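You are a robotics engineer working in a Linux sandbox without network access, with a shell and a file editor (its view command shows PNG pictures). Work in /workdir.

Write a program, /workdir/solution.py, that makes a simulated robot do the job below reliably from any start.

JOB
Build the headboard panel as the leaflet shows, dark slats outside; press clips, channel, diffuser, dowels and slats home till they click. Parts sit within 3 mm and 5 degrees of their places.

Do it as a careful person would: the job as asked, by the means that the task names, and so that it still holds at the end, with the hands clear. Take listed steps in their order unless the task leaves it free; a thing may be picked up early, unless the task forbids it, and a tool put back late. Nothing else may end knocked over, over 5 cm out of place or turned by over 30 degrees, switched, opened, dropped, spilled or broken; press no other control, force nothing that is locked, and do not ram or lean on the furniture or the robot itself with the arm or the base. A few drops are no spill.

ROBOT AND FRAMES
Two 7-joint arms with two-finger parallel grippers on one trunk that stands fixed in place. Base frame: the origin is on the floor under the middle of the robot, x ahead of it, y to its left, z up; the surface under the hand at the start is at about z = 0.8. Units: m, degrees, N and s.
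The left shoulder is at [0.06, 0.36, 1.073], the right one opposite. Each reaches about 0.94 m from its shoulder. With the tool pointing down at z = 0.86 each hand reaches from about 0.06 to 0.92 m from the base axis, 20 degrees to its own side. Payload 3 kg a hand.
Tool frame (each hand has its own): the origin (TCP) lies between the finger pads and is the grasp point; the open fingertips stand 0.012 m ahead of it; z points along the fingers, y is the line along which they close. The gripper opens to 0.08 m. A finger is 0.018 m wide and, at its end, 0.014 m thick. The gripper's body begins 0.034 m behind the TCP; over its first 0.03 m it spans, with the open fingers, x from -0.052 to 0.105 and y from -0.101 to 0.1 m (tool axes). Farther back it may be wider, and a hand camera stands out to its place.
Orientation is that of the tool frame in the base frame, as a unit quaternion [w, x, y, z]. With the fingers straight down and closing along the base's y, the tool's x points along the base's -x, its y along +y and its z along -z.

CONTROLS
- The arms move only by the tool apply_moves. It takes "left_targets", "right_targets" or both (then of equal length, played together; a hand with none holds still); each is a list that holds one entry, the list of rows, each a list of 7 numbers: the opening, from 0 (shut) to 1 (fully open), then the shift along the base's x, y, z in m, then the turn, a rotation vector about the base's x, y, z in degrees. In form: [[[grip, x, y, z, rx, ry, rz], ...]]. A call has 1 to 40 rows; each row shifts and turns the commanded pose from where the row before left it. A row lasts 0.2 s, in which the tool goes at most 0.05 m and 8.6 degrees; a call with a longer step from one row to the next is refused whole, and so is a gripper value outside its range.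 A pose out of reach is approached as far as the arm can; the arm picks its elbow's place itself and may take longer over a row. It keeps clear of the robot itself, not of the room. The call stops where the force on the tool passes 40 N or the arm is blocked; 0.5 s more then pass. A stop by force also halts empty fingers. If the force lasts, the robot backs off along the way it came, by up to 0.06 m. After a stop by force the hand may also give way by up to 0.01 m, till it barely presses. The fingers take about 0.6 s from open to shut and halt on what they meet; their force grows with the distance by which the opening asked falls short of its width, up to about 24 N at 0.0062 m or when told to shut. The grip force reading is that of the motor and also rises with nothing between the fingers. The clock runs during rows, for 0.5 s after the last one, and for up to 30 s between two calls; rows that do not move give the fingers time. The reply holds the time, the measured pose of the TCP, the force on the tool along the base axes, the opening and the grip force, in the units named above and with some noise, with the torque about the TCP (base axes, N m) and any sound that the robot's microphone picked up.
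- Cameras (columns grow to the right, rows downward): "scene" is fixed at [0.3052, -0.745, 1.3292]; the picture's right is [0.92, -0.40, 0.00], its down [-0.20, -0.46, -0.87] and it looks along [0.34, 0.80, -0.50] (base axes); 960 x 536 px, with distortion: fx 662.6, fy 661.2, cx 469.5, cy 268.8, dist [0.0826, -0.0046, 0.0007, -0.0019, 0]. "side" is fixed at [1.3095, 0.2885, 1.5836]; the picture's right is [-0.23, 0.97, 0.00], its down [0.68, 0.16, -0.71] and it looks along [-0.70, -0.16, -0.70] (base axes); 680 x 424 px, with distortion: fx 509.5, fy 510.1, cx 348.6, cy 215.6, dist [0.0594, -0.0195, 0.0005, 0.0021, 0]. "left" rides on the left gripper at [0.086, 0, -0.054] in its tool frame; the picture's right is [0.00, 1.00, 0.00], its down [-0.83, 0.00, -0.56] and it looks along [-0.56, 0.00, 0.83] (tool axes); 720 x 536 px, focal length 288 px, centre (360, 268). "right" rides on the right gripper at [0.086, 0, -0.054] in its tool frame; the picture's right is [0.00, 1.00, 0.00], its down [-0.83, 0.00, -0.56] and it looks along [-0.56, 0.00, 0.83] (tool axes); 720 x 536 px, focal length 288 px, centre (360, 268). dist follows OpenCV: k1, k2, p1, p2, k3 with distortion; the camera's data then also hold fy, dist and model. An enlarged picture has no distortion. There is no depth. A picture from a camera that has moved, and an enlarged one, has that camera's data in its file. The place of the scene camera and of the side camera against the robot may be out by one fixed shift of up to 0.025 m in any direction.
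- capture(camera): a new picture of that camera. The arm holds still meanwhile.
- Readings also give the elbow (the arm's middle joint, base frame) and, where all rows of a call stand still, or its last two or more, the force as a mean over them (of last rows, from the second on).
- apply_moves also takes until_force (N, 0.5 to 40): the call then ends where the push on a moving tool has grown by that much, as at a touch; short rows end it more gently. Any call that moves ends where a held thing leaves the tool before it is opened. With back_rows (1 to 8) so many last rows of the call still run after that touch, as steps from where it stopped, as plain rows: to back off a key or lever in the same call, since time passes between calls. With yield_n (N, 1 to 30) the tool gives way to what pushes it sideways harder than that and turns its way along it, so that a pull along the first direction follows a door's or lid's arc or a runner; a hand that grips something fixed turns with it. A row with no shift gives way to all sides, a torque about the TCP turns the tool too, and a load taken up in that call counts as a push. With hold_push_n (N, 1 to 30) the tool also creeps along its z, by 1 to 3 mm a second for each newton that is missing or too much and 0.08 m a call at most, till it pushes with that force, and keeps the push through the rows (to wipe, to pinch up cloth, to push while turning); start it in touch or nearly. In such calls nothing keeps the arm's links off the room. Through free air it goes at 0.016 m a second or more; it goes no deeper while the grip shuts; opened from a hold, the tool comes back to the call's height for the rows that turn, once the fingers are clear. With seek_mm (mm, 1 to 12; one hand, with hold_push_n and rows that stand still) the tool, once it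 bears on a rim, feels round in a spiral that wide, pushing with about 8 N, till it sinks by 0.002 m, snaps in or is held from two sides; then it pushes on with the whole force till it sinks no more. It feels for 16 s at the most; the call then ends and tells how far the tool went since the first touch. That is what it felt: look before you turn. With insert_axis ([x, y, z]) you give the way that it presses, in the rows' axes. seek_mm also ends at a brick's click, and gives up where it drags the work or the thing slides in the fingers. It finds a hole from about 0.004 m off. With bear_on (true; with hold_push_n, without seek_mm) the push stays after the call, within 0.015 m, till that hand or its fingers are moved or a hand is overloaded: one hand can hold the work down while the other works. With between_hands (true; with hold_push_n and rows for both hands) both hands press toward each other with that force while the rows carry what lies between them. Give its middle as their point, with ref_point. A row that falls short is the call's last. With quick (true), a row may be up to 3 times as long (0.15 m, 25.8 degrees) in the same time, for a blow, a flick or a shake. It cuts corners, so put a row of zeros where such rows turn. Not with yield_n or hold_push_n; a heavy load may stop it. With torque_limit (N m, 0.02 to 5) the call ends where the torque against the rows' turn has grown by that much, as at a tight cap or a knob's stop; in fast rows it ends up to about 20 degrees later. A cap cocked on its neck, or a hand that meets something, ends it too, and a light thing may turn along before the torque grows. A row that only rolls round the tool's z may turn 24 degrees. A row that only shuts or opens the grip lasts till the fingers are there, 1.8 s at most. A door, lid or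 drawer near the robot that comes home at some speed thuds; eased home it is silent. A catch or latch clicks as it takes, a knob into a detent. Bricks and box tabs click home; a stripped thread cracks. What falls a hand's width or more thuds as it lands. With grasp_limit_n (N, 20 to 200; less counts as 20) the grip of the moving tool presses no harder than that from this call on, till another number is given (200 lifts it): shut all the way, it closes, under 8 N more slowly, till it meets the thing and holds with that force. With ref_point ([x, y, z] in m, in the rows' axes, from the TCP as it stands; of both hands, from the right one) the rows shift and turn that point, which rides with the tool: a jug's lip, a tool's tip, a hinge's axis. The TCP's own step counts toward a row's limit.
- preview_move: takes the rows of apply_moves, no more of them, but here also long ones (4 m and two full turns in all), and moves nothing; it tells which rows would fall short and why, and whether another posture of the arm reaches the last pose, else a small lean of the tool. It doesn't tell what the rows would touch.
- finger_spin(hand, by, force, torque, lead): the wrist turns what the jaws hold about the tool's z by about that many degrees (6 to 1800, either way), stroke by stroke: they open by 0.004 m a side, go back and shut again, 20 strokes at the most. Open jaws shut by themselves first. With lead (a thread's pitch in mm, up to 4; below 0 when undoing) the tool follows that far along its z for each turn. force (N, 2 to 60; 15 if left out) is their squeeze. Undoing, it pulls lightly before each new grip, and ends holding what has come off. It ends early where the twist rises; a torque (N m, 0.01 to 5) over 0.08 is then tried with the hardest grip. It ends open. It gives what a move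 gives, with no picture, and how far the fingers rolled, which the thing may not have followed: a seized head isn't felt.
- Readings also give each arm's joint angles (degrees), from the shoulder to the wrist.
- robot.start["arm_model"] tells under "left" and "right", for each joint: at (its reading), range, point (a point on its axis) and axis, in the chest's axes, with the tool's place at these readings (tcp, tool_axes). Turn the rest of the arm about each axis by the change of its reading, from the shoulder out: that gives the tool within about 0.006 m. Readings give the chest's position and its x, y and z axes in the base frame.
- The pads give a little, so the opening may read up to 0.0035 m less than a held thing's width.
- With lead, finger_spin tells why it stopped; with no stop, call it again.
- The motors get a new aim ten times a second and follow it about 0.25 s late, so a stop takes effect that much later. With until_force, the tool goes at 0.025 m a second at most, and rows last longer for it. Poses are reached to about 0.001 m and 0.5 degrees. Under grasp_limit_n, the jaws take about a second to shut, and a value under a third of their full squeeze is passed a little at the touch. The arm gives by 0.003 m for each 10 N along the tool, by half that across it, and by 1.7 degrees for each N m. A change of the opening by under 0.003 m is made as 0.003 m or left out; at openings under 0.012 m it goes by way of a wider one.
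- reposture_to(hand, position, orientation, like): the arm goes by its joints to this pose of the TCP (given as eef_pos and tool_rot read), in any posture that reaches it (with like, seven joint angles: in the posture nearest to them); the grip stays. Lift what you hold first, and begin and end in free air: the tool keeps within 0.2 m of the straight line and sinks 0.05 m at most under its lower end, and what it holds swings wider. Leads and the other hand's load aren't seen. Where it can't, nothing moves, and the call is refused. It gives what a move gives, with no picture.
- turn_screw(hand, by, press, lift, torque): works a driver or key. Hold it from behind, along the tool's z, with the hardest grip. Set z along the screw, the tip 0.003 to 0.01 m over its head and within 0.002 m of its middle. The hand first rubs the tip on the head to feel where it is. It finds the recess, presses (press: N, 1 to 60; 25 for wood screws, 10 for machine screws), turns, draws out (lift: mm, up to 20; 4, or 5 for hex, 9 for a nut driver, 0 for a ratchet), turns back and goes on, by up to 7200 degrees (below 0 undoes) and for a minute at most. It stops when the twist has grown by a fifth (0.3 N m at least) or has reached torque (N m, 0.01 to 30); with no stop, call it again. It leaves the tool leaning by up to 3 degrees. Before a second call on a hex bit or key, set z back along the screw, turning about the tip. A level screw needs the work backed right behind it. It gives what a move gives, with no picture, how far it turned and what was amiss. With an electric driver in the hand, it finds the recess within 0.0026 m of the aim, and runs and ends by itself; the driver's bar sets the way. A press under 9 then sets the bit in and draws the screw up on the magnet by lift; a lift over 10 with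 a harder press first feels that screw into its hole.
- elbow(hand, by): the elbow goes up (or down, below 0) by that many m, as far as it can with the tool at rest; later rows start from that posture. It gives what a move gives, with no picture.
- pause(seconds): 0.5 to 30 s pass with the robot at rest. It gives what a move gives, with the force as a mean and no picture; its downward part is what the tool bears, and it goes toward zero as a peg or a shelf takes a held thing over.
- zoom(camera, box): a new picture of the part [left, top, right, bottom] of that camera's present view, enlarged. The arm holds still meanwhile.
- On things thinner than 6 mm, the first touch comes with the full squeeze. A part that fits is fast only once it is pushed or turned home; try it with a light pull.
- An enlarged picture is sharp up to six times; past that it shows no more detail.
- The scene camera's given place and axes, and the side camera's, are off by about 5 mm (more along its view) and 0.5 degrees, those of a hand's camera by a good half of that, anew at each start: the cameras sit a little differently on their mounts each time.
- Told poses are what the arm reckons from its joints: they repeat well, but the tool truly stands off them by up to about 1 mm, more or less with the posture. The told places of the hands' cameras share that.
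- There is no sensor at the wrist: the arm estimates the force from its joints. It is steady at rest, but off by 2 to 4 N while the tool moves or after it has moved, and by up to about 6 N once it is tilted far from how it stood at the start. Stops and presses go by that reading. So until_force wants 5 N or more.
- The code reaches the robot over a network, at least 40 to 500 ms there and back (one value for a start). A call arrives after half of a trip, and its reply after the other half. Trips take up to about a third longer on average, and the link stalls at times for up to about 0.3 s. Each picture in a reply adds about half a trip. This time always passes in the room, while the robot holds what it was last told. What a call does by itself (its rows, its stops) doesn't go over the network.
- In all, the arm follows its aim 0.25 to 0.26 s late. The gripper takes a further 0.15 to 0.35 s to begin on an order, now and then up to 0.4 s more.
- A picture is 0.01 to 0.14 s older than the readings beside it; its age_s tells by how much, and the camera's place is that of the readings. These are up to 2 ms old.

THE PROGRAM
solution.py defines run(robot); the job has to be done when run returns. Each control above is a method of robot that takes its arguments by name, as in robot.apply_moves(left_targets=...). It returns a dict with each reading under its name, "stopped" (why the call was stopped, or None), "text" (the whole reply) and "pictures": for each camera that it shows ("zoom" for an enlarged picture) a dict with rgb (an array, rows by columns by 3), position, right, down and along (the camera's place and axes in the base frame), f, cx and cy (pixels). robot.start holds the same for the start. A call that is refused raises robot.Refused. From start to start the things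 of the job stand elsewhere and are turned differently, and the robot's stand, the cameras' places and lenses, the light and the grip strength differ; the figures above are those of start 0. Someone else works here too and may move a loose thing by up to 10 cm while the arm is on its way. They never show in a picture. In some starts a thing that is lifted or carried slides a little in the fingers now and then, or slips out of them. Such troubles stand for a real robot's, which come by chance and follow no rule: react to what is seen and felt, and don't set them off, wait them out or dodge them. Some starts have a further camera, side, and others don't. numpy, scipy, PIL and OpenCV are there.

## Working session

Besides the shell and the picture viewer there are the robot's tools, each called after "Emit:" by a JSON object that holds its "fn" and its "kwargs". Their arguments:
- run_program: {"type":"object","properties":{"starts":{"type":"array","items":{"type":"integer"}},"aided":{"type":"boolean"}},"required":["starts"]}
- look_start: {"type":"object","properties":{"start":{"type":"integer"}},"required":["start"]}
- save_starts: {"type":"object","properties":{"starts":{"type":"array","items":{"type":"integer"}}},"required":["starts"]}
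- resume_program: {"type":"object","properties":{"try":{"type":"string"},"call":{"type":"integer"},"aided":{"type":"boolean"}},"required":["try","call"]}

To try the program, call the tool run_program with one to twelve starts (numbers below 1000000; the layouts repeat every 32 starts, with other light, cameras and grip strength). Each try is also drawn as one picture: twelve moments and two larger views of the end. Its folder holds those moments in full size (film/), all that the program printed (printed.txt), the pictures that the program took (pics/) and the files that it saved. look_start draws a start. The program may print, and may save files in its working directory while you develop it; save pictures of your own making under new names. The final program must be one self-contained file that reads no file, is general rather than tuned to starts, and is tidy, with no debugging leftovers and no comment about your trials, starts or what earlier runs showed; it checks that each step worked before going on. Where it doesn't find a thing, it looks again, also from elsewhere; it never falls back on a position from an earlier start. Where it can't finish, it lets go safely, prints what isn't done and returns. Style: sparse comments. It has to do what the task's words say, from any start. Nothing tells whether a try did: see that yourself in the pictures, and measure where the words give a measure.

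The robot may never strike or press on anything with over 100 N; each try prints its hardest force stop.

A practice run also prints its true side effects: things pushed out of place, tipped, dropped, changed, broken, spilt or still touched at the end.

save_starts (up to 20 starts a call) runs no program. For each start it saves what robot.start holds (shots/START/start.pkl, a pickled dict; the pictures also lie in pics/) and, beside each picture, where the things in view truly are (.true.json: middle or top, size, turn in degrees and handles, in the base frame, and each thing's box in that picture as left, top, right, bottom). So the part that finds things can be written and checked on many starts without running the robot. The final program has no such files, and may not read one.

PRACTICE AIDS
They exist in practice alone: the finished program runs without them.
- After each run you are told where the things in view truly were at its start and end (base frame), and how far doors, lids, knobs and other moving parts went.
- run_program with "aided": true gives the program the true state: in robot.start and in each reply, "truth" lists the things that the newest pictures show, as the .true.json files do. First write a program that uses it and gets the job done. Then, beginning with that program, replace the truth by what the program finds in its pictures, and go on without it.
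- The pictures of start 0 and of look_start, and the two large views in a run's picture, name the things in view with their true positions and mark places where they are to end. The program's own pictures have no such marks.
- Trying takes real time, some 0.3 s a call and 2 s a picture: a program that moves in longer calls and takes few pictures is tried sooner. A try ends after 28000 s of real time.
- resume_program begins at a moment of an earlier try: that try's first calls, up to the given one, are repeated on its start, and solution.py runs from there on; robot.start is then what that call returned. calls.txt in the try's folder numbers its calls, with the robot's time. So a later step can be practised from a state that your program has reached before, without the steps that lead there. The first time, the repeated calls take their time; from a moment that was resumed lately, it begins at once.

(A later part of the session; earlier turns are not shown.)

Emit:
{"fn": "run_program", "kwargs": {"starts": [281,287,272,273,278,267,264,260,285,286]}}

```text
start 281: the program ran to its end; ended at 2297 s after 1105 calls; force stops 0; side effects: none; picture: runs/043_start281/film.png
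truly, at the start (base frame, m): oak edge rail middle [0.64, -0.395, 0.82], turned 0.0 degrees; oak edge rail middle [0.64, -0.45, 0.82], turned 0.0 degrees; yellow diode bar middle [0.675, -0.287, 0.813], turned -90.0 degrees; steel channel clip middle [0.508, -0.214, 0.817], turned 106.0 degrees; steel channel clip middle [0.55, -0.29, 0.817], turned 26.0 degrees; aluminium light channel middle [0.675, -0.235, 0.816], turned -90.0 degrees; opal diffuser middle [0.675, -0.339, 0.815], turned -90.0 degrees; slat dowel middle [0.492, 0.346, 0.814], turned 50.0 degrees; slat dowel middle [0.584, 0.401, 0.805], turned 30.0 degrees; slat dowel middle [0.497, 0.254, 0.814], turned 108.0 degrees; slat dowel middle [0.471, 0.374, 0.805], turned -138.0 degrees; slat dowel middle [0.463, 0.216, 0.805], turned -4.0 degrees; slat dowel middle [0.472, -0.1, 0.805], turned 131.0 degrees; slat dowel middle [0.553, 0.176, 0.814], turned 51.0 degrees; slat dowel middle [0.554, 0.143, 0.814], turned 35.0 degrees; pale oak slat middle [0.706, 0.367, 0.818], turned -72.0 degrees
truly, at the end (base frame, m): oak edge rail middle [0.749, -0.049, 0.838], turned 90.0 degrees; oak edge rail middle [0.534, -0.049, 0.838], turned 90.0 degrees; yellow diode bar middle [0.641, -0.049, 0.837], turned -90.0 degrees; steel channel clip middle [0.586, -0.05, 0.835], turned 90.0 degrees; steel channel clip middle [0.696, -0.05, 0.835], turned 90.0 degrees; aluminium light channel middle [0.641, -0.05, 0.839], turned -90.0 degrees; opal diffuser middle [0.641, -0.05, 0.85], turned -90.0 degrees; slat dowel middle [0.701, -0.154, 0.831], turned -16.0 degrees; slat dowel middle [0.581, 0.002, 0.83], turned -162.0 degrees; slat dowel middle [0.581, -0.154, 0.83], turned -15.0 degrees; slat dowel middle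 [0.581, -0.102, 0.83], turned 135.0 degrees; slat dowel middle [0.581, 0.054, 0.83], turned 104.0 degrees; slat dowel middle [0.701, 0.002, 0.83], turned -76.0 degrees; slat dowel middle [0.701, -0.102, 0.83], turned 150.0 degrees; slat dowel middle [0.701, 0.054, 0.83], turned 15.0 degrees; pale oak slat middle [0.641, 0.002, 0.836], turned -90.0 degrees
Setback: the right arm was stopped: stopped in row 4 (right hand): the held thing left the tool; the commanded pose is now the measured one.
The panel is assembled.

start 287: the program ran to its end; ended at 2237 s after 1147 calls; force stops 0; side effects: none; picture: runs/043_start287/film.png
truly, at the start (base frame, m): oak edge rail middle [0.59, -0.345, 0.82], turned 0.0 degrees; oak edge rail middle [0.59, -0.4, 0.82], turned 0.0 degrees; yellow diode bar middle [0.625, -0.237, 0.813], turned -90.0 degrees; steel channel clip middle [0.423, -0.198, 0.811], turned -175.0 degrees; steel channel clip middle [0.421, -0.229, 0.808], turned -97.0 degrees; aluminium light channel middle [0.625, -0.185, 0.816], turned -90.0 degrees; opal diffuser middle [0.625, -0.289, 0.815], turned -90.0 degrees; slat dowel middle [0.45, 0.422, 0.814], turned -55.0 degrees; slat dowel middle [0.506, 0.316, 0.814], turned 32.0 degrees; slat dowel middle [0.464, 0.488, 0.805], turned 35.0 degrees; slat dowel middle [0.43, 0.396, 0.805], turned -164.0 degrees; slat dowel middle [0.431, 0.128, 0.81], turned -144.0 degrees; slat dowel middle [0.432, 0.191, 0.811], turned -176.0 degrees; slat dowel middle [0.475, 0.195, 0.824], turned -90.0 degrees; slat dowel middle [0.501, 0.238, 0.814], turned -28.0 degrees; pale oak slat middle [0.572, 0.409, 0.818], turned 62.0 degrees
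truly, at the end (base frame, m): oak edge rail middle [0.483, 0.001, 0.838], turned 90.0 degrees; oak edge rail middle [0.699, 0.001, 0.838], turned 90.0 degrees; yellow diode bar middle [0.591, 0.0, 0.837], turned -90.0 degrees; steel channel clip middle [0.536, 0.0, 0.835], turned -90.0 degrees; steel channel clip middle [0.646, 0.0, 0.835], turned -90.0 degrees; aluminium light channel middle [0.591, 0.0, 0.839], turned -90.0 degrees; opal diffuser middle [0.591, 0.0, 0.85], turned -90.0 degrees; slat dowel middle [0.651, -0.104, 0.83], turned 20.0 degrees; slat dowel middle [0.651, -0.052, 0.831], turned 12.0 degrees; slat dowel middle [0.531, 0.052, 0.83], turned -2.0 degrees; slat dowel middle [0.531, 0.104, 0.831], turned -19.0 degrees; slat dowel middle [0.531, -0.052, 0.831], turned 13.0 degrees; slat dowel middle [0.531, -0.104, 0.83], turned 15.0 degrees; slat dowel middle [0.651, 0.104, 0.83], turned -80.0 degrees; slat dowel middle [0.651, 0.052, 0.83], turned -14.0 degrees; pale oak slat middle [0.591, -0.052, 0.836], turned 90.0 degrees
Setback: the dowel is not where it was.
Setback: the dowel is not where it was.
Setback: the grip on the dowel is not right.
Setback: no dowel is found that can be gripped.
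The panel is assembled.

start 272: the program ran to its end; ended at 1883 s after 930 calls; force stops 0; side effects: none; picture: runs/043_start272/film.png
truly, at the start (base frame, m): oak edge rail middle [0.54, -0.345, 0.82], turned 0.0 degrees; oak edge rail middle [0.54, -0.4, 0.82], turned 0.0 degrees; yellow diode bar middle [0.575, -0.237, 0.813], turned -90.0 degrees; steel channel clip middle [0.401, -0.176, 0.817], turned 2.0 degrees; steel channel clip middle [0.409, -0.308, 0.817], turned 113.0 degrees; aluminium light channel middle [0.575, -0.185, 0.816], turned -90.0 degrees; opal diffuser middle [0.575, -0.289, 0.815], turned -90.0 degrees; slat dowel middle [0.419, 0.443, 0.805], turned -113.0 degrees; slat dowel middle [0.424, 0.331, 0.824], turned 72.0 degrees; slat dowel middle [0.453, 0.404, 0.814], turned 55.0 degrees; slat dowel middle [0.432, 0.475, 0.805], turned -9.0 degrees; slat dowel middle [0.373, 0.324, 0.805], turned 104.0 degrees; slat dowel middle [0.379, 0.093, 0.805], turned 179.0 degrees; slat dowel middle [0.377, 0.013, 0.805], turned 145.0 degrees; slat dowel middle [0.45, 0.198, 0.814], turned -1.0 degrees; pale oak slat middle [0.566, 0.333, 0.818], turned 111.0 degrees
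truly, at the end (base frame, m): oak edge rail middle [0.649, 0.0, 0.838], turned 90.0 degrees; oak edge rail middle [0.434, 0.0, 0.838], turned 90.0 degrees; yellow diode bar middle [0.541, 0.0, 0.837], turned -90.0 degrees; steel channel clip middle [0.486, 0.0, 0.835], turned -90.0 degrees; steel channel clip middle [0.596, 0.0, 0.835], turned 90.0 degrees; aluminium light channel middle [0.541, 0.0, 0.839], turned -90.0 degrees; opal diffuser middle [0.541, 0.0, 0.85], turned -90.0 degrees; slat dowel middle [0.601, -0.104, 0.83], turned 16.0 degrees; slat dowel middle [0.601, 0.104, 0.83], turned 73.0 degrees; slat dowel middle [0.481, 0.104, 0.83], turned -15.0 degrees; slat dowel middle [0.481, -0.104, 0.83], turned -3.0 degrees; slat dowel middle [0.481, -0.052, 0.83], turned -105.0 degrees; slat dowel middle [0.481, 0.052, 0.83], turned -28.0 degrees; slat dowel middle [0.601, -0.052, 0.83], turned -42.0 degrees; slat dowel middle [0.601, 0.052, 0.83], turned -15.0 degrees; pale oak slat middle [0.541, 0.052, 0.836], turned 90.0 degrees
The panel is assembled.

start 273: the program ran to its end; ended at 2034 s after 966 calls; force stops 0; side effects: none; picture: runs/043_start273/film.png
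truly, at the start (base frame, m): oak edge rail middle [0.69, -0.395, 0.82], turned 0.0 degrees; oak edge rail middle [0.651, -0.468, 0.82], turned -6.0 degrees; yellow diode bar middle [0.725, -0.287, 0.813], turned -90.0 degrees; steel channel clip middle [0.617, -0.24, 0.817], turned -140.0 degrees; steel channel clip middle [0.58, -0.283, 0.817], turned -104.0 degrees; aluminium light channel middle [0.755, -0.246, 0.816], turned -84.0 degrees; opal diffuser middle [0.725, -0.339, 0.815], turned -90.0 degrees; slat dowel middle [0.584, 0.437, 0.805], turned -150.0 degrees; slat dowel middle [0.608, 0.375, 0.814], turned 131.0 degrees; slat dowel middle [0.732, 0.403, 0.805], turned -93.0 degrees; slat dowel middle [0.628, 0.425, 0.805], turned 61.0 degrees; slat dowel middle [0.517, 0.171, 0.805], turned -122.0 degrees; slat dowel middle [0.527, 0.226, 0.805], turned -145.0 degrees; slat dowel middle [0.575, 0.145, 0.824], turned -90.0 degrees; slat dowel middle [0.52, 0.156, 0.805], turned -128.0 degrees; pale oak slat middle [0.725, 0.335, 0.818], turned -90.0 degrees
truly, at the end (base frame, m): oak edge rail middle [0.799, -0.05, 0.838], turned 90.0 degrees; oak edge rail middle [0.583, -0.05, 0.838], turned 90.0 degrees; yellow diode bar middle [0.691, -0.049, 0.837], turned -90.0 degrees; steel channel clip middle [0.636, -0.05, 0.835], turned -90.0 degrees; steel channel clip middle [0.746, -0.05, 0.835], turned -90.0 degrees; aluminium light channel middle [0.691, -0.05, 0.839], turned -90.0 degrees; opal diffuser middle [0.691, -0.05, 0.85], turned -90.0 degrees; slat dowel middle [0.631, -0.153, 0.831], turned 1.0 degrees; slat dowel middle [0.751, -0.102, 0.83], turned -15.0 degrees; slat dowel middle [0.631, -0.102, 0.83], turned 136.0 degrees; slat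 dowel middle [0.751, -0.154, 0.83], turned 62.0 degrees; slat dowel middle [0.751, 0.054, 0.83], turned 104.0 degrees; slat dowel middle [0.751, 0.002, 0.83], turned 75.0 degrees; slat dowel middle [0.631, 0.002, 0.83], turned -83.0 degrees; slat dowel middle [0.631, 0.055, 0.83], turned 75.0 degrees; pale oak slat middle [0.691, -0.102, 0.836], turned -90.0 degrees
Setback: the right arm was stopped: stopped in row 5 (right hand): the held thing left the tool; the commanded pose is now the measured one.
Setback: something is in the way of the fingers at the dowel.
The panel is assembled.

start 278: the program ran to its end; ended at 2511 s after 1231 calls; force stops 10, the hardest at 49 N; side effects: none; picture: runs/043_start278/film.png
truly, at the start (base frame, m): oak edge rail middle [0.64, -0.395, 0.82], turned 0.0 degrees; oak edge rail middle [0.685, -0.457, 0.82], turned 7.0 degrees; yellow diode bar middle [0.675, -0.287, 0.813], turned -90.0 degrees; steel channel clip middle [0.507, -0.203, 0.817], turned 155.0 degrees; steel channel clip middle [0.483, -0.345, 0.814], turned 63.0 degrees; aluminium light channel middle [0.675, -0.235, 0.816], turned -90.0 degrees; opal diffuser middle [0.641, -0.327, 0.815], turned 92.0 degrees; slat dowel middle [0.77, 0.418, 0.805], turned -9.0 degrees; slat dowel middle [0.726, 0.402, 0.805], turned -150.0 degrees; slat dowel middle [0.726, 0.449, 0.805], turned 64.0 degrees; slat dowel middle [0.595, 0.439, 0.805], turned 97.0 degrees; slat dowel middle [0.496, 0.163, 0.814], turned -109.0 degrees; slat dowel middle [0.556, 0.231, 0.814], turned -33.0 degrees; slat dowel middle [0.486, -0.07, 0.812], turned -152.0 degrees; slat dowel middle [0.495, -0.024, 0.814], turned -87.0 degrees; pale oak slat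 middle [0.675, 0.335, 0.818], turned -90.0 degrees
truly, at the end (base frame, m): oak edge rail middle [0.748, -0.05, 0.838], turned 90.0 degrees; oak edge rail middle [0.531, -0.05, 0.838], turned 90.0 degrees; yellow diode bar middle [0.575, -0.05, 0.849], turned -91.0 degrees; steel channel clip middle [0.694, -0.051, 0.835], turned 90.0 degrees; steel channel clip middle [0.584, -0.051, 0.835], turned 90.0 degrees; aluminium light channel middle [0.639, -0.051, 0.839], turned -90.0 degrees; opal diffuser middle [0.636, -0.05, 0.857], turned 89.0 degrees; slat dowel middle [0.77, 0.418, 0.805], turned -9.0 degrees; slat dowel middle [0.726, 0.402, 0.805], turned -150.0 degrees; slat dowel middle [0.726, 0.449, 0.805], turned 64.0 degrees; slat dowel middle [0.595, 0.439, 0.805], turned 97.0 degrees; slat dowel middle [0.495, 0.163, 0.814], turned -111.0 degrees; slat dowel middle [0.556, 0.231, 0.814], turned -33.0 degrees; slat dowel middle [0.519, -0.258, 0.814], turned 90.0 degrees; slat dowel middle [0.495, -0.024, 0.814], turned -90.0 degrees; pale oak slat middle [0.675, 0.335, 0.818], turned -90.0 degrees
Setback: something is in the way of the diffuser.
Setback: the diffuser does not sit in its place.
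Setback: something is in the way of the diffuser.
Setback: something is in the way of the diffuser.
Setback: something is in the way of the diffuser.
Setback: the diffuser does not sit in its place.
Setback: the diffuser does not sit in its place.
Setback: something is in the way of the diffuser.
Setback: the diffuser does not sit in its place.
Stopped, because the diffuser does not sit in its place. Not fitted: 1 x diffuser, 8 x dowel, 2 x pale slat, 2 x dark slat.

start 267: the program ran to its end; ended at 1768 s after 907 calls; force stops 0; side effects: none; picture: runs/043_start267/film.png
truly, at the start (base frame, m): oak edge rail middle [0.49, -0.295, 0.82], turned 0.0 degrees; oak edge rail middle [0.49, -0.35, 0.82], turned 0.0 degrees; yellow diode bar middle [0.525, -0.187, 0.813], turned -90.0 degrees; steel channel clip middle [0.402, -0.147, 0.817], turned 166.0 degrees; steel channel clip middle [0.398, -0.246, 0.817], turned 42.0 degrees; aluminium light channel middle [0.525, -0.135, 0.816], turned -90.0 degrees; opal diffuser middle [0.525, -0.239, 0.815], turned -90.0 degrees; slat dowel middle [0.345, 0.533, 0.805], turned -50.0 degrees; slat dowel middle [0.404, 0.536, 0.805], turned -134.0 degrees; slat dowel middle [0.349, 0.398, 0.814], turned -21.0 degrees; slat dowel middle [0.342, 0.476, 0.814], turned -46.0 degrees; slat dowel middle [0.313, 0.226, 0.805], turned -24.0 degrees; slat dowel middle [0.352, 0.24, 0.814], turned -25.0 degrees; slat dowel middle [0.345, 0.011, 0.814], turned -14.0 degrees; slat dowel middle [0.412, 0.198, 0.814], turned -53.0 degrees; pale oak slat middle [0.56, 0.471, 0.818], turned -116.0 degrees
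truly, at the end (base frame, m): oak edge rail middle [0.383, 0.049, 0.838], turned 90.0 degrees; oak edge rail middle [0.599, 0.05, 0.838], turned 90.0 degrees; yellow diode bar middle [0.491, 0.05, 0.837], turned -90.0 degrees; steel channel clip middle [0.436, 0.05, 0.835], turned 90.0 degrees; steel channel clip middle [0.546, 0.05, 0.835], turned 90.0 degrees; aluminium light channel middle [0.491, 0.05, 0.839], turned -90.0 degrees; opal diffuser middle [0.491, 0.05, 0.85], turned -90.0 degrees; slat dowel middle [0.431, -0.002, 0.83], turned -2.0 degrees; slat dowel middle [0.431, 0.102, 0.83], turned -1.0 degrees; slat dowel middle [0.551, 0.102, 0.83], turned 15.0 degrees; slat dowel middle [0.431, -0.054, 0.83], turned 11.0 degrees; slat dowel middle [0.551, -0.002, 0.83], turned 45.0 degrees; slat dowel middle [0.551, 0.154, 0.83], turned 15.0 degrees; slat dowel middle [0.551, -0.054, 0.83], turned 40.0 degrees; slat dowel middle [0.431, 0.154, 0.83], turned -16.0 degrees; pale oak slat middle [0.491, 0.102, 0.836], turned -90.0 degrees
The panel is assembled.

start 264: the program ran to its end; ended at 2023 s after 1001 calls; force stops 0; side effects: none; picture: runs/043_start264/film.png
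truly, at the start (base frame, m): oak edge rail middle [0.64, -0.395, 0.82], turned 0.0 degrees; oak edge rail middle [0.691, -0.45, 0.82], turned 179.0 degrees; yellow diode bar middle [0.709, -0.297, 0.813], turned 85.0 degrees; steel channel clip middle [0.51, -0.445, 0.817], turned 63.0 degrees; steel channel clip middle [0.542, -0.324, 0.817], turned -136.0 degrees; aluminium light channel middle [0.675, -0.235, 0.816], turned -90.0 degrees; opal diffuser middle [0.675, -0.339, 0.815], turned -90.0 degrees; slat dowel middle [0.713, 0.403, 0.805], turned -118.0 degrees; slat dowel middle [0.512, 0.429, 0.805], turned -146.0 degrees; slat dowel middle [0.595, 0.41, 0.805], turned 132.0 degrees; slat dowel middle [0.647, 0.415, 0.805], turned 0.0 degrees; slat dowel middle [0.474, 0.207, 0.805], turned -61.0 degrees; slat dowel middle [0.47, 0.182, 0.805], turned 115.0 degrees; slat dowel middle [0.466, 0.221, 0.805], turned 115.0 degrees; slat dowel middle [0.482, 0.015, 0.805], turned -169.0 degrees; pale oak slat middle [0.675, 0.335, 0.818], turned -90.0 degrees
truly, at the end (base frame, m): oak edge rail middle [0.748, -0.049, 0.838], turned 90.0 degrees; oak edge rail middle [0.533, -0.051, 0.838], turned -90.0 degrees; yellow diode bar middle [0.641, -0.05, 0.837], turned 90.0 degrees; steel channel clip middle [0.696, -0.05, 0.835], turned 90.0 degrees; steel channel clip middle [0.586, -0.05, 0.835], turned -90.0 degrees; aluminium light channel middle [0.641, -0.05, 0.839], turned -90.0 degrees; opal diffuser middle [0.641, -0.05, 0.85], turned -90.0 degrees; slat dowel middle [0.581, -0.102, 0.83], turned 166.0 degrees; slat dowel middle [0.701, -0.154, 0.83], turned -1.0 degrees; slat dowel middle [0.581, 0.054, 0.83], turned 49.0 degrees; slat dowel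 middle [0.581, 0.002, 0.83], turned -75.0 degrees; slat dowel middle [0.701, 0.054, 0.83], turned 16.0 degrees; slat dowel middle [0.581, -0.154, 0.83], turned -45.0 degrees; slat dowel middle [0.701, 0.002, 0.83], turned -165.0 degrees; slat dowel middle [0.701, -0.102, 0.83], turned -3.0 degrees; pale oak slat middle [0.641, 0.002, 0.836], turned -90.0 degrees
Setback: the grip on the dark slat is not right.
The panel is assembled.

start 260: the program ran to its end; ended at 2378 s after 1268 calls; force stops 3, the hardest at 52 N; side effects: none; picture: runs/043_start260/film.png
truly, at the start (base frame, m): oak edge rail middle [0.69, -0.445, 0.82], turned 0.0 degrees; oak edge rail middle [0.69, -0.5, 0.82], turned 0.0 degrees; yellow diode bar middle [0.734, -0.321, 0.813], turned 90.0 degrees; steel channel clip middle [0.534, -0.314, 0.815], turned -133.0 degrees; steel channel clip middle [0.577, -0.391, 0.817], turned 127.0 degrees; aluminium light channel middle [0.725, -0.285, 0.816], turned -90.0 degrees; opal diffuser middle [0.725, -0.389, 0.815], turned -90.0 degrees; slat dowel middle [0.544, 0.306, 0.814], turned 4.0 degrees; slat dowel middle [0.694, 0.364, 0.805], turned 54.0 degrees; slat dowel middle [0.665, 0.376, 0.805], turned 165.0 degrees; slat dowel middle [0.521, 0.292, 0.805], turned -40.0 degrees; slat dowel middle [0.525, -0.116, 0.805], turned -145.0 degrees; slat dowel middle [0.61, 0.133, 0.814], turned -9.0 degrees; slat dowel middle [0.53, 0.096, 0.81], turned 150.0 degrees; slat dowel middle [0.528, 0.232, 0.805], turned 7.0 degrees; pale oak slat middle [0.725, 0.285, 0.818], turned -90.0 degrees
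truly, at the end (base frame, m): oak edge rail middle [0.583, -0.1, 0.838], turned 90.0 degrees; oak edge rail middle [0.799, -0.1, 0.838], turned 90.0 degrees; yellow diode bar middle [0.691, -0.099, 0.837], turned 90.0 degrees; steel channel clip middle [0.636, -0.1, 0.835], turned -90.0 degrees; steel channel clip middle [0.746, -0.1, 0.835], turned 90.0 degrees; aluminium light channel middle [0.691, -0.1, 0.839], turned -90.0 degrees; opal diffuser middle [0.691, -0.1, 0.85], turned -90.0 degrees; slat dowel middle [0.631, -0.152, 0.83], turned -14.0 degrees; slat dowel middle [0.631, -0.204, 0.83], turned -165.0 degrees; slat dowel middle [0.751, -0.048, 0.831], turned 6.0 degrees; slat dowel middle [0.751, -0.152, 0.83], turned 75.0 degrees; slat dowel middle [0.751, 0.004, 0.83], turned -1.0 degrees; slat dowel middle [0.631, -0.048, 0.83], turned -15.0 degrees; slat dowel middle [0.751, -0.204, 0.831], turned -12.0 degrees; slat dowel middle [0.631, 0.004, 0.83], turned 16.0 degrees; pale oak slat middle [0.691, -0.048, 0.836], turned -90.0 degrees
Setback: the left arm was stopped: stopped in row 6 (left hand): the held thing left the tool; the commanded pose is now the measured one.
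Setback: the left arm was stopped: stopped in row 4 (left hand): the held thing left the tool; the commanded pose is now the measured one.
Setback: the left arm was stopped: stopped in row 4 (left hand): the held thing left the tool; the commanded pose is now the measured one.
Setback: the pale slat does not click.
The panel is assembled.

start 285: the program ran to its end; ended at 1669 s after 906 calls; force stops 0; side effects: none; picture: runs/043_start285/film.png
truly, at the start (base frame, m): oak edge rail middle [0.712, -0.288, 0.82], turned 2.0 degrees; oak edge rail middle [0.69, -0.35, 0.82], turned 0.0 degrees; yellow diode bar middle [0.725, -0.187, 0.813], turned -90.0 degrees; steel channel clip middle [0.565, -0.099, 0.817], turned 167.0 degrees; steel channel clip middle [0.549, -0.253, 0.817], turned -56.0 degrees; aluminium light channel middle [0.725, -0.135, 0.816], turned -90.0 degrees; opal diffuser middle [0.725, -0.239, 0.815], turned -90.0 degrees; slat dowel middle [0.792, 0.491, 0.81], turned 29.0 degrees; slat dowel middle [0.723, 0.522, 0.805], turned 14.0 degrees; slat dowel middle [0.703, 0.341, 0.814], turned 81.0 degrees; slat dowel middle [0.546, 0.357, 0.814], turned 2.0 degrees; slat dowel middle [0.547, 0.158, 0.814], turned 5.0 degrees; slat dowel middle [0.544, 0.261, 0.814], turned 116.0 degrees; slat dowel middle [0.535, 0.305, 0.811], turned 156.0 degrees; slat dowel middle [0.547, 0.101, 0.814], turned 97.0 degrees; pale oak slat middle [0.642, 0.497, 0.817], turned -160.0 degrees
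truly, at the end (base frame, m): oak edge rail middle [0.799, 0.051, 0.838], turned 90.0 degrees; oak edge rail middle [0.584, 0.051, 0.838], turned 90.0 degrees; yellow diode bar middle [0.691, 0.051, 0.837], turned -90.0 degrees; steel channel clip middle [0.746, 0.051, 0.835], turned -90.0 degrees; steel channel clip middle [0.636, 0.051, 0.835], turned -90.0 degrees; aluminium light channel middle [0.691, 0.051, 0.839], turned -90.0 degrees; opal diffuser middle [0.691, 0.051, 0.85], turned -90.0 degrees; slat dowel middle [0.631, -0.001, 0.83], turned 46.0 degrees; slat dowel middle [0.631, -0.053, 0.83], turned -4.0 degrees; slat dowel middle [0.631, 0.103, 0.83], turned -16.0 degrees; slat dowel middle [0.631, 0.154, 0.83], turned 15.0 degrees; slat dowel middle [0.751, -0.001, 0.83], turned 15.0 degrees; slat dowel middle [0.751, 0.155, 0.83], turned -16.0 degrees; slat dowel middle [0.751, -0.053, 0.83], turned -2.0 degrees; slat dowel middle [0.751, 0.103, 0.831], turned -15.0 degrees; pale oak slat middle [0.691, 0.103, 0.836], turned -90.0 degrees
The panel is assembled.

start 286: the program ran to its end; ended at 1583 s after 897 calls; force stops 6, the hardest at 48 N; side effects: none; picture: runs/043_start286/film.png
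truly, at the start (base frame, m): oak edge rail middle [0.64, -0.295, 0.82], turned 0.0 degrees; oak edge rail middle [0.64, -0.35, 0.82], turned 0.0 degrees; yellow diode bar middle [0.675, -0.187, 0.813], turned -90.0 degrees; steel channel clip middle [0.491, -0.14, 0.817], turned -166.0 degrees; steel channel clip middle [0.474, -0.192, 0.808], turned 85.0 degrees; aluminium light channel middle [0.675, -0.135, 0.816], turned -90.0 degrees; opal diffuser middle [0.626, -0.258, 0.815], turned 90.0 degrees; slat dowel middle [0.505, 0.34, 0.814], turned -10.0 degrees; slat dowel middle [0.551, 0.379, 0.814], turned -32.0 degrees; slat dowel middle [0.492, 0.379, 0.814], turned 72.0 degrees; slat dowel middle [0.48, 0.425, 0.805], turned -165.0 degrees; slat dowel middle [0.465, 0.31, 0.805], turned -142.0 degrees; slat dowel middle [0.483, 0.272, 0.811], turned -125.0 degrees; slat dowel middle [0.559, 0.302, 0.814], turned 51.0 degrees; slat dowel middle [0.497, 0.246, 0.814], turned -115.0 degrees; pale oak slat middle [0.615, 0.539, 0.809], turned 97.0 degrees
truly, at the end (base frame, m): oak edge rail middle [0.747, 0.05, 0.838], turned 90.0 degrees; oak edge rail middle [0.532, 0.05, 0.838], turned 90.0 degrees; yellow diode bar middle [0.639, 0.05, 0.837], turned -90.0 degrees; steel channel clip middle [0.695, 0.05, 0.835], turned -90.0 degrees; steel channel clip middle [0.585, 0.05, 0.835], turned 90.0 degrees; aluminium light channel middle [0.64, 0.05, 0.839], turned -90.0 degrees; opal diffuser middle [0.64, 0.05, 0.85], turned 90.0 degrees; slat dowel middle [0.506, 0.34, 0.814], turned -10.0 degrees; slat dowel middle [0.551, 0.379, 0.814], turned -32.0 degrees; slat dowel middle [0.493, 0.379, 0.814], turned 75.0 degrees; slat dowel middle [0.48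, 0.425, 0.805], turned -165.0 degrees; slat dowel middle [0.465, 0.31, 0.805], turned -142.0 degrees; slat dowel middle [0.599, 0.436, 0.814], turned 93.0 degrees; slat dowel middle [0.559, 0.302, 0.814], turned 51.0 degrees; slat dowel middle [0.573, 0.444, 0.814], turned 93.0 degrees; pale oak slat middle [0.615, 0.539, 0.809], turned 97.0 degrees
Setback: the diffuser does not sit in its place.
Setback: the diffuser does not come along.
Setback: the diffuser does not come along.
Setback: the diffuser does not click.
Setback: the diffuser does not come along.
Setback: the diffuser does not come along.
Setback: the diffuser does not come along.
Setback: the diffuser does not come along.
Setback: the diffuser does not click.
Stopped, because the diffuser does not click. Not fitted: 1 x diffuser, 8 x dowel, 2 x pale slat, 2 x dark slat.
```

View /workdir/runs/043_start278/film.png

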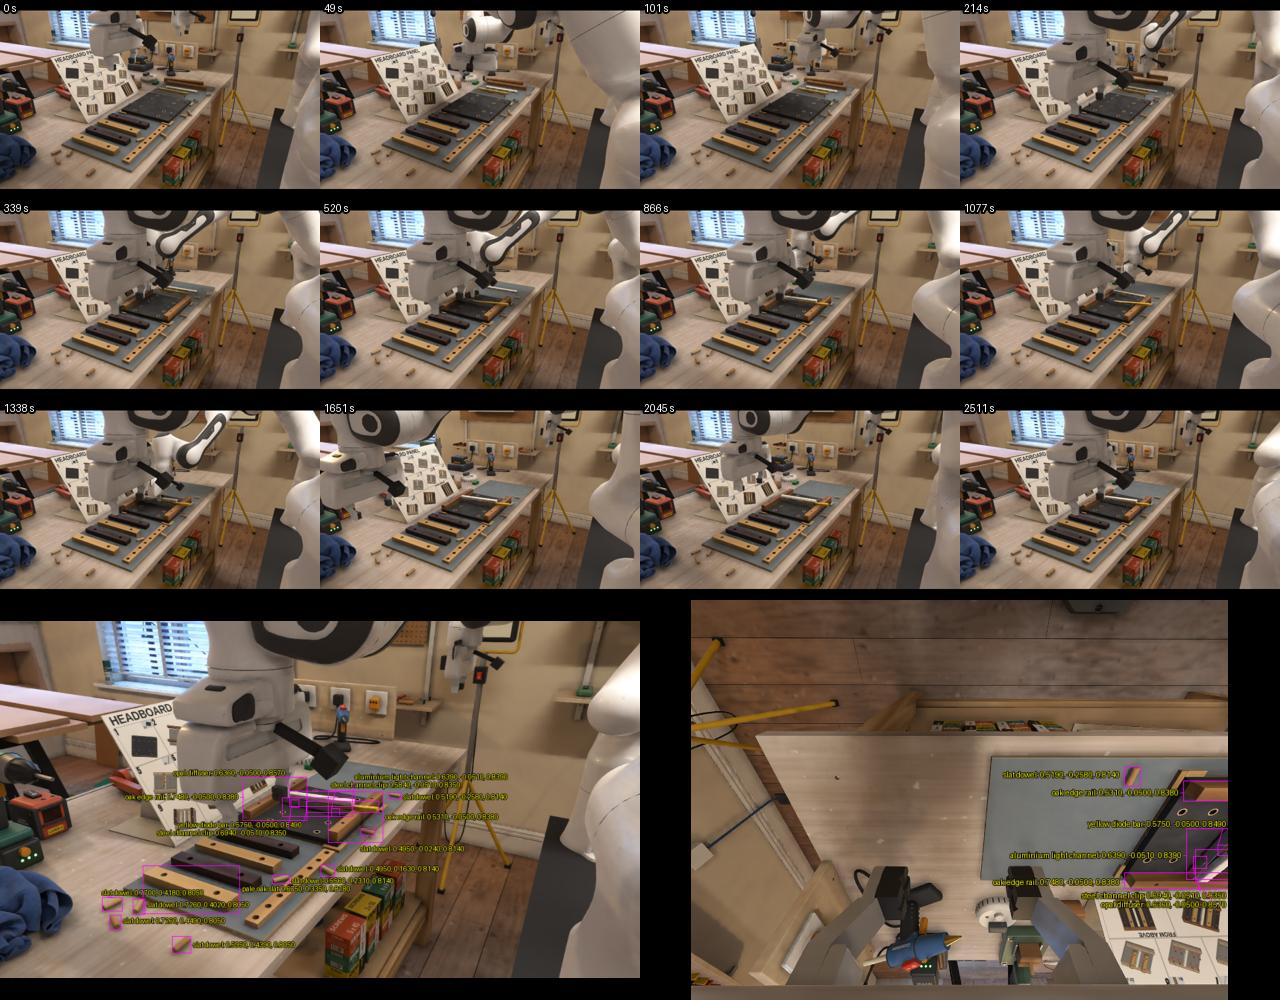

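View /workdir/runs/043_start286/film.png

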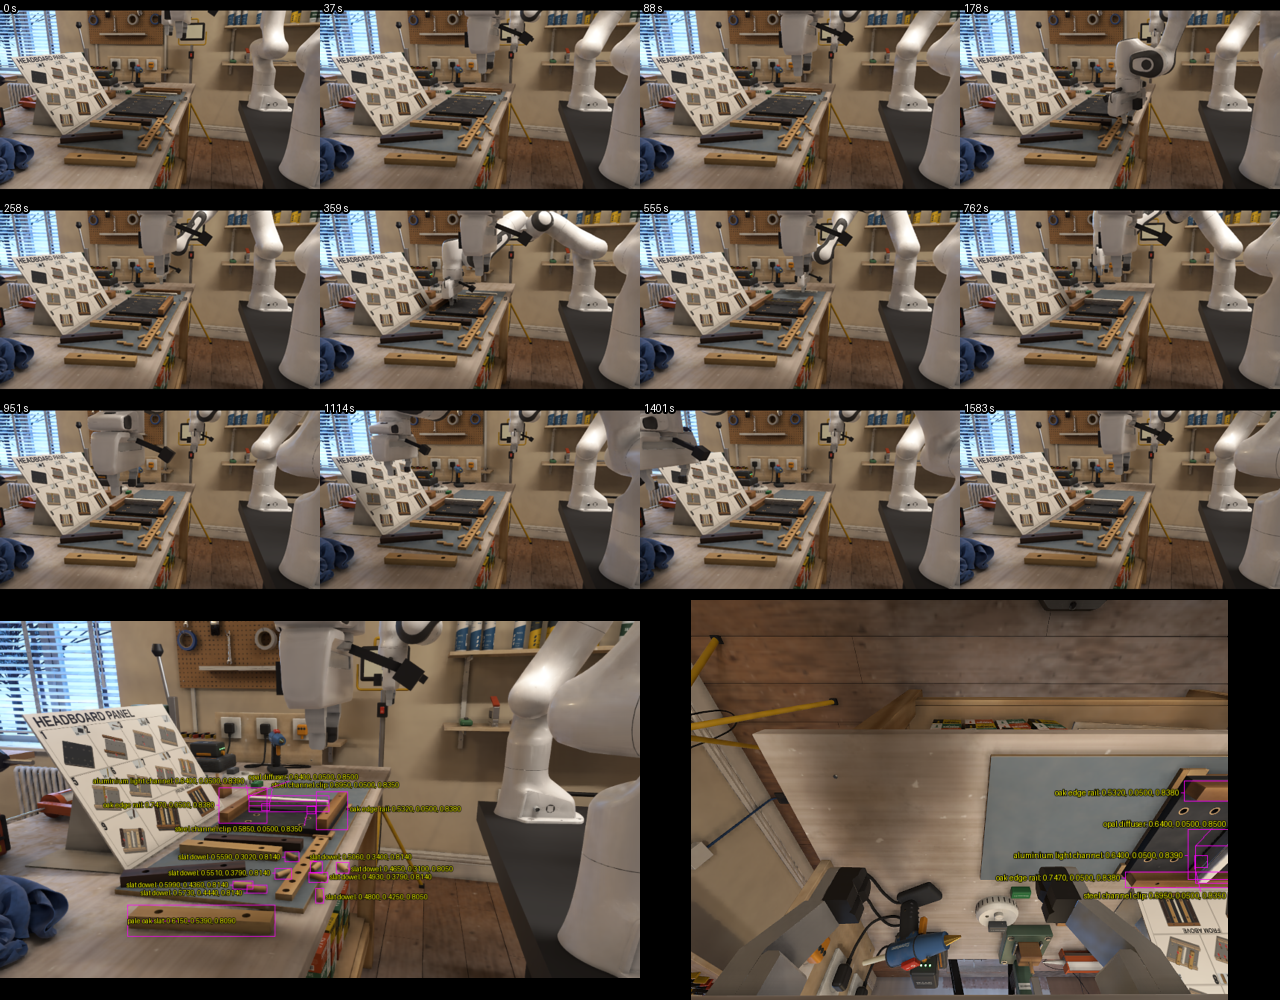

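```bash
cd /workdir; ls runs/043_start286 | head; ls runs/043_start286/pics | wc -l; cat pl.py pm.py pc.py
```

```text
calls.txt
film
film.png
pics
printed.txt
solution.py
526
import json,glob,sys,os
import numpy as np
def plist(run):
    d=sorted(glob.glob('/workdir/runs/*'+run))[-1]
    calls=[l.split() for l in open(d+'/calls.txt')]
    shots=[c for c in calls if c[3] in('capture','zoom')]
    fs=sorted((f for f in glob.glob(d+'/pics/*.png') if not os.path.basename(f).startswith('000_')),key=lambda f:int(os.path.basename(f).split('_')[0]))
    return [(int(c[0]),float(c[1]),f,json.load(open(f[:-3]+'json'))) for c,f in zip(shots,fs)]
if __name__=='__main__':
    b=np.array([float(x) for x in sys.argv[2].split(',')])
    for c,t,f,j in plist(sys.argv[1]):
        if int(sys.argv[3])<=c<=int(sys.argv[4]):
            p=np.array(j['position']); a=np.array(j['along'])
            dd=(np.array([360,268])-0.5-[j['cx'],j['cy']])/j['f']; r=a+dd[0]*np.array(j['right'])+dd[1]*np.array(j['down'])
            hit=p+r*(0.81-p[2])/r[2]
            print(c,t,os.path.basename(f),np.round((p-b)*1e3),'f%.0f'%j['f'],'hit',np.round((hit-b)[:2]*1e3))
import sys,cv2,numpy as np
from PIL import Image
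from pl import plist
run=sys.argv[1]; cols=int(sys.argv[2]); want=[int(x) for x in sys.argv[3:]]
P={c:(t,f) for c,t,f,j in plist(run)}
w=1500//cols
ims=[]
for c in want:
    im=cv2.resize(np.array(Image.open(P[c][1]).convert('RGB')),(w,w*536//720),interpolation=cv2.INTER_AREA)
    cv2.putText(im,'%d t%.0f'%(c,P[c][0]),(5,18),0,.55,(255,255,0),2); ims.append(im)
while len(ims)%cols: ims.append(ims[0]*0)
Image.fromarray(np.vstack([np.hstack(ims[i:i+cols]) for i in range(0,len(ims),cols)])).save('m.png')
# crops round a world point from all pictures that show it
import sys,cv2,numpy as np
from PIL import Image
from pl import plist
run=sys.argv[1]; P=np.array([float(x) for x in sys.argv[2].split(',')]); a,b=int(sys.argv[3]),int(sys.argv[4]); r=float(sys.argv[5]) if len(sys.argv)>5 else .05
ims=[]
for c,t,f,j in plist(run):
    if not a<=c<=b: continue
    q=np.array([j['right'],j['down'],j['along']])@(P-j['position'])
    if q[2]<.03: continue
    u,v=j['cx']+j['f']*q[0]/q[2],j['cy']+j['f']*q[1]/q[2]
    if not(5<u<715 and 5<v<531): continue
    s=j['f']*r/q[2]/110
    im=cv2.warpAffine(np.array(Image.open(f).convert('RGB')),np.array([[s,0,u-110*s],[0,s,v-110*s]]),(220,220),flags=cv2.WARP_INVERSE_MAP|cv2.INTER_LINEAR)
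    cv2.putText(im,'%d t%.0f'%(c,t),(5,18),0,.55,(255,255,0),2); ims.append(im)
print(len(ims)); ims=ims[:42]
cols=7
while len(ims)%cols: ims.append(ims[0]*0)
Image.fromarray(np.vstack([np.hstack(ims[i:i+cols]) for i in range(0,len(ims),cols)])).save('m.png')
```

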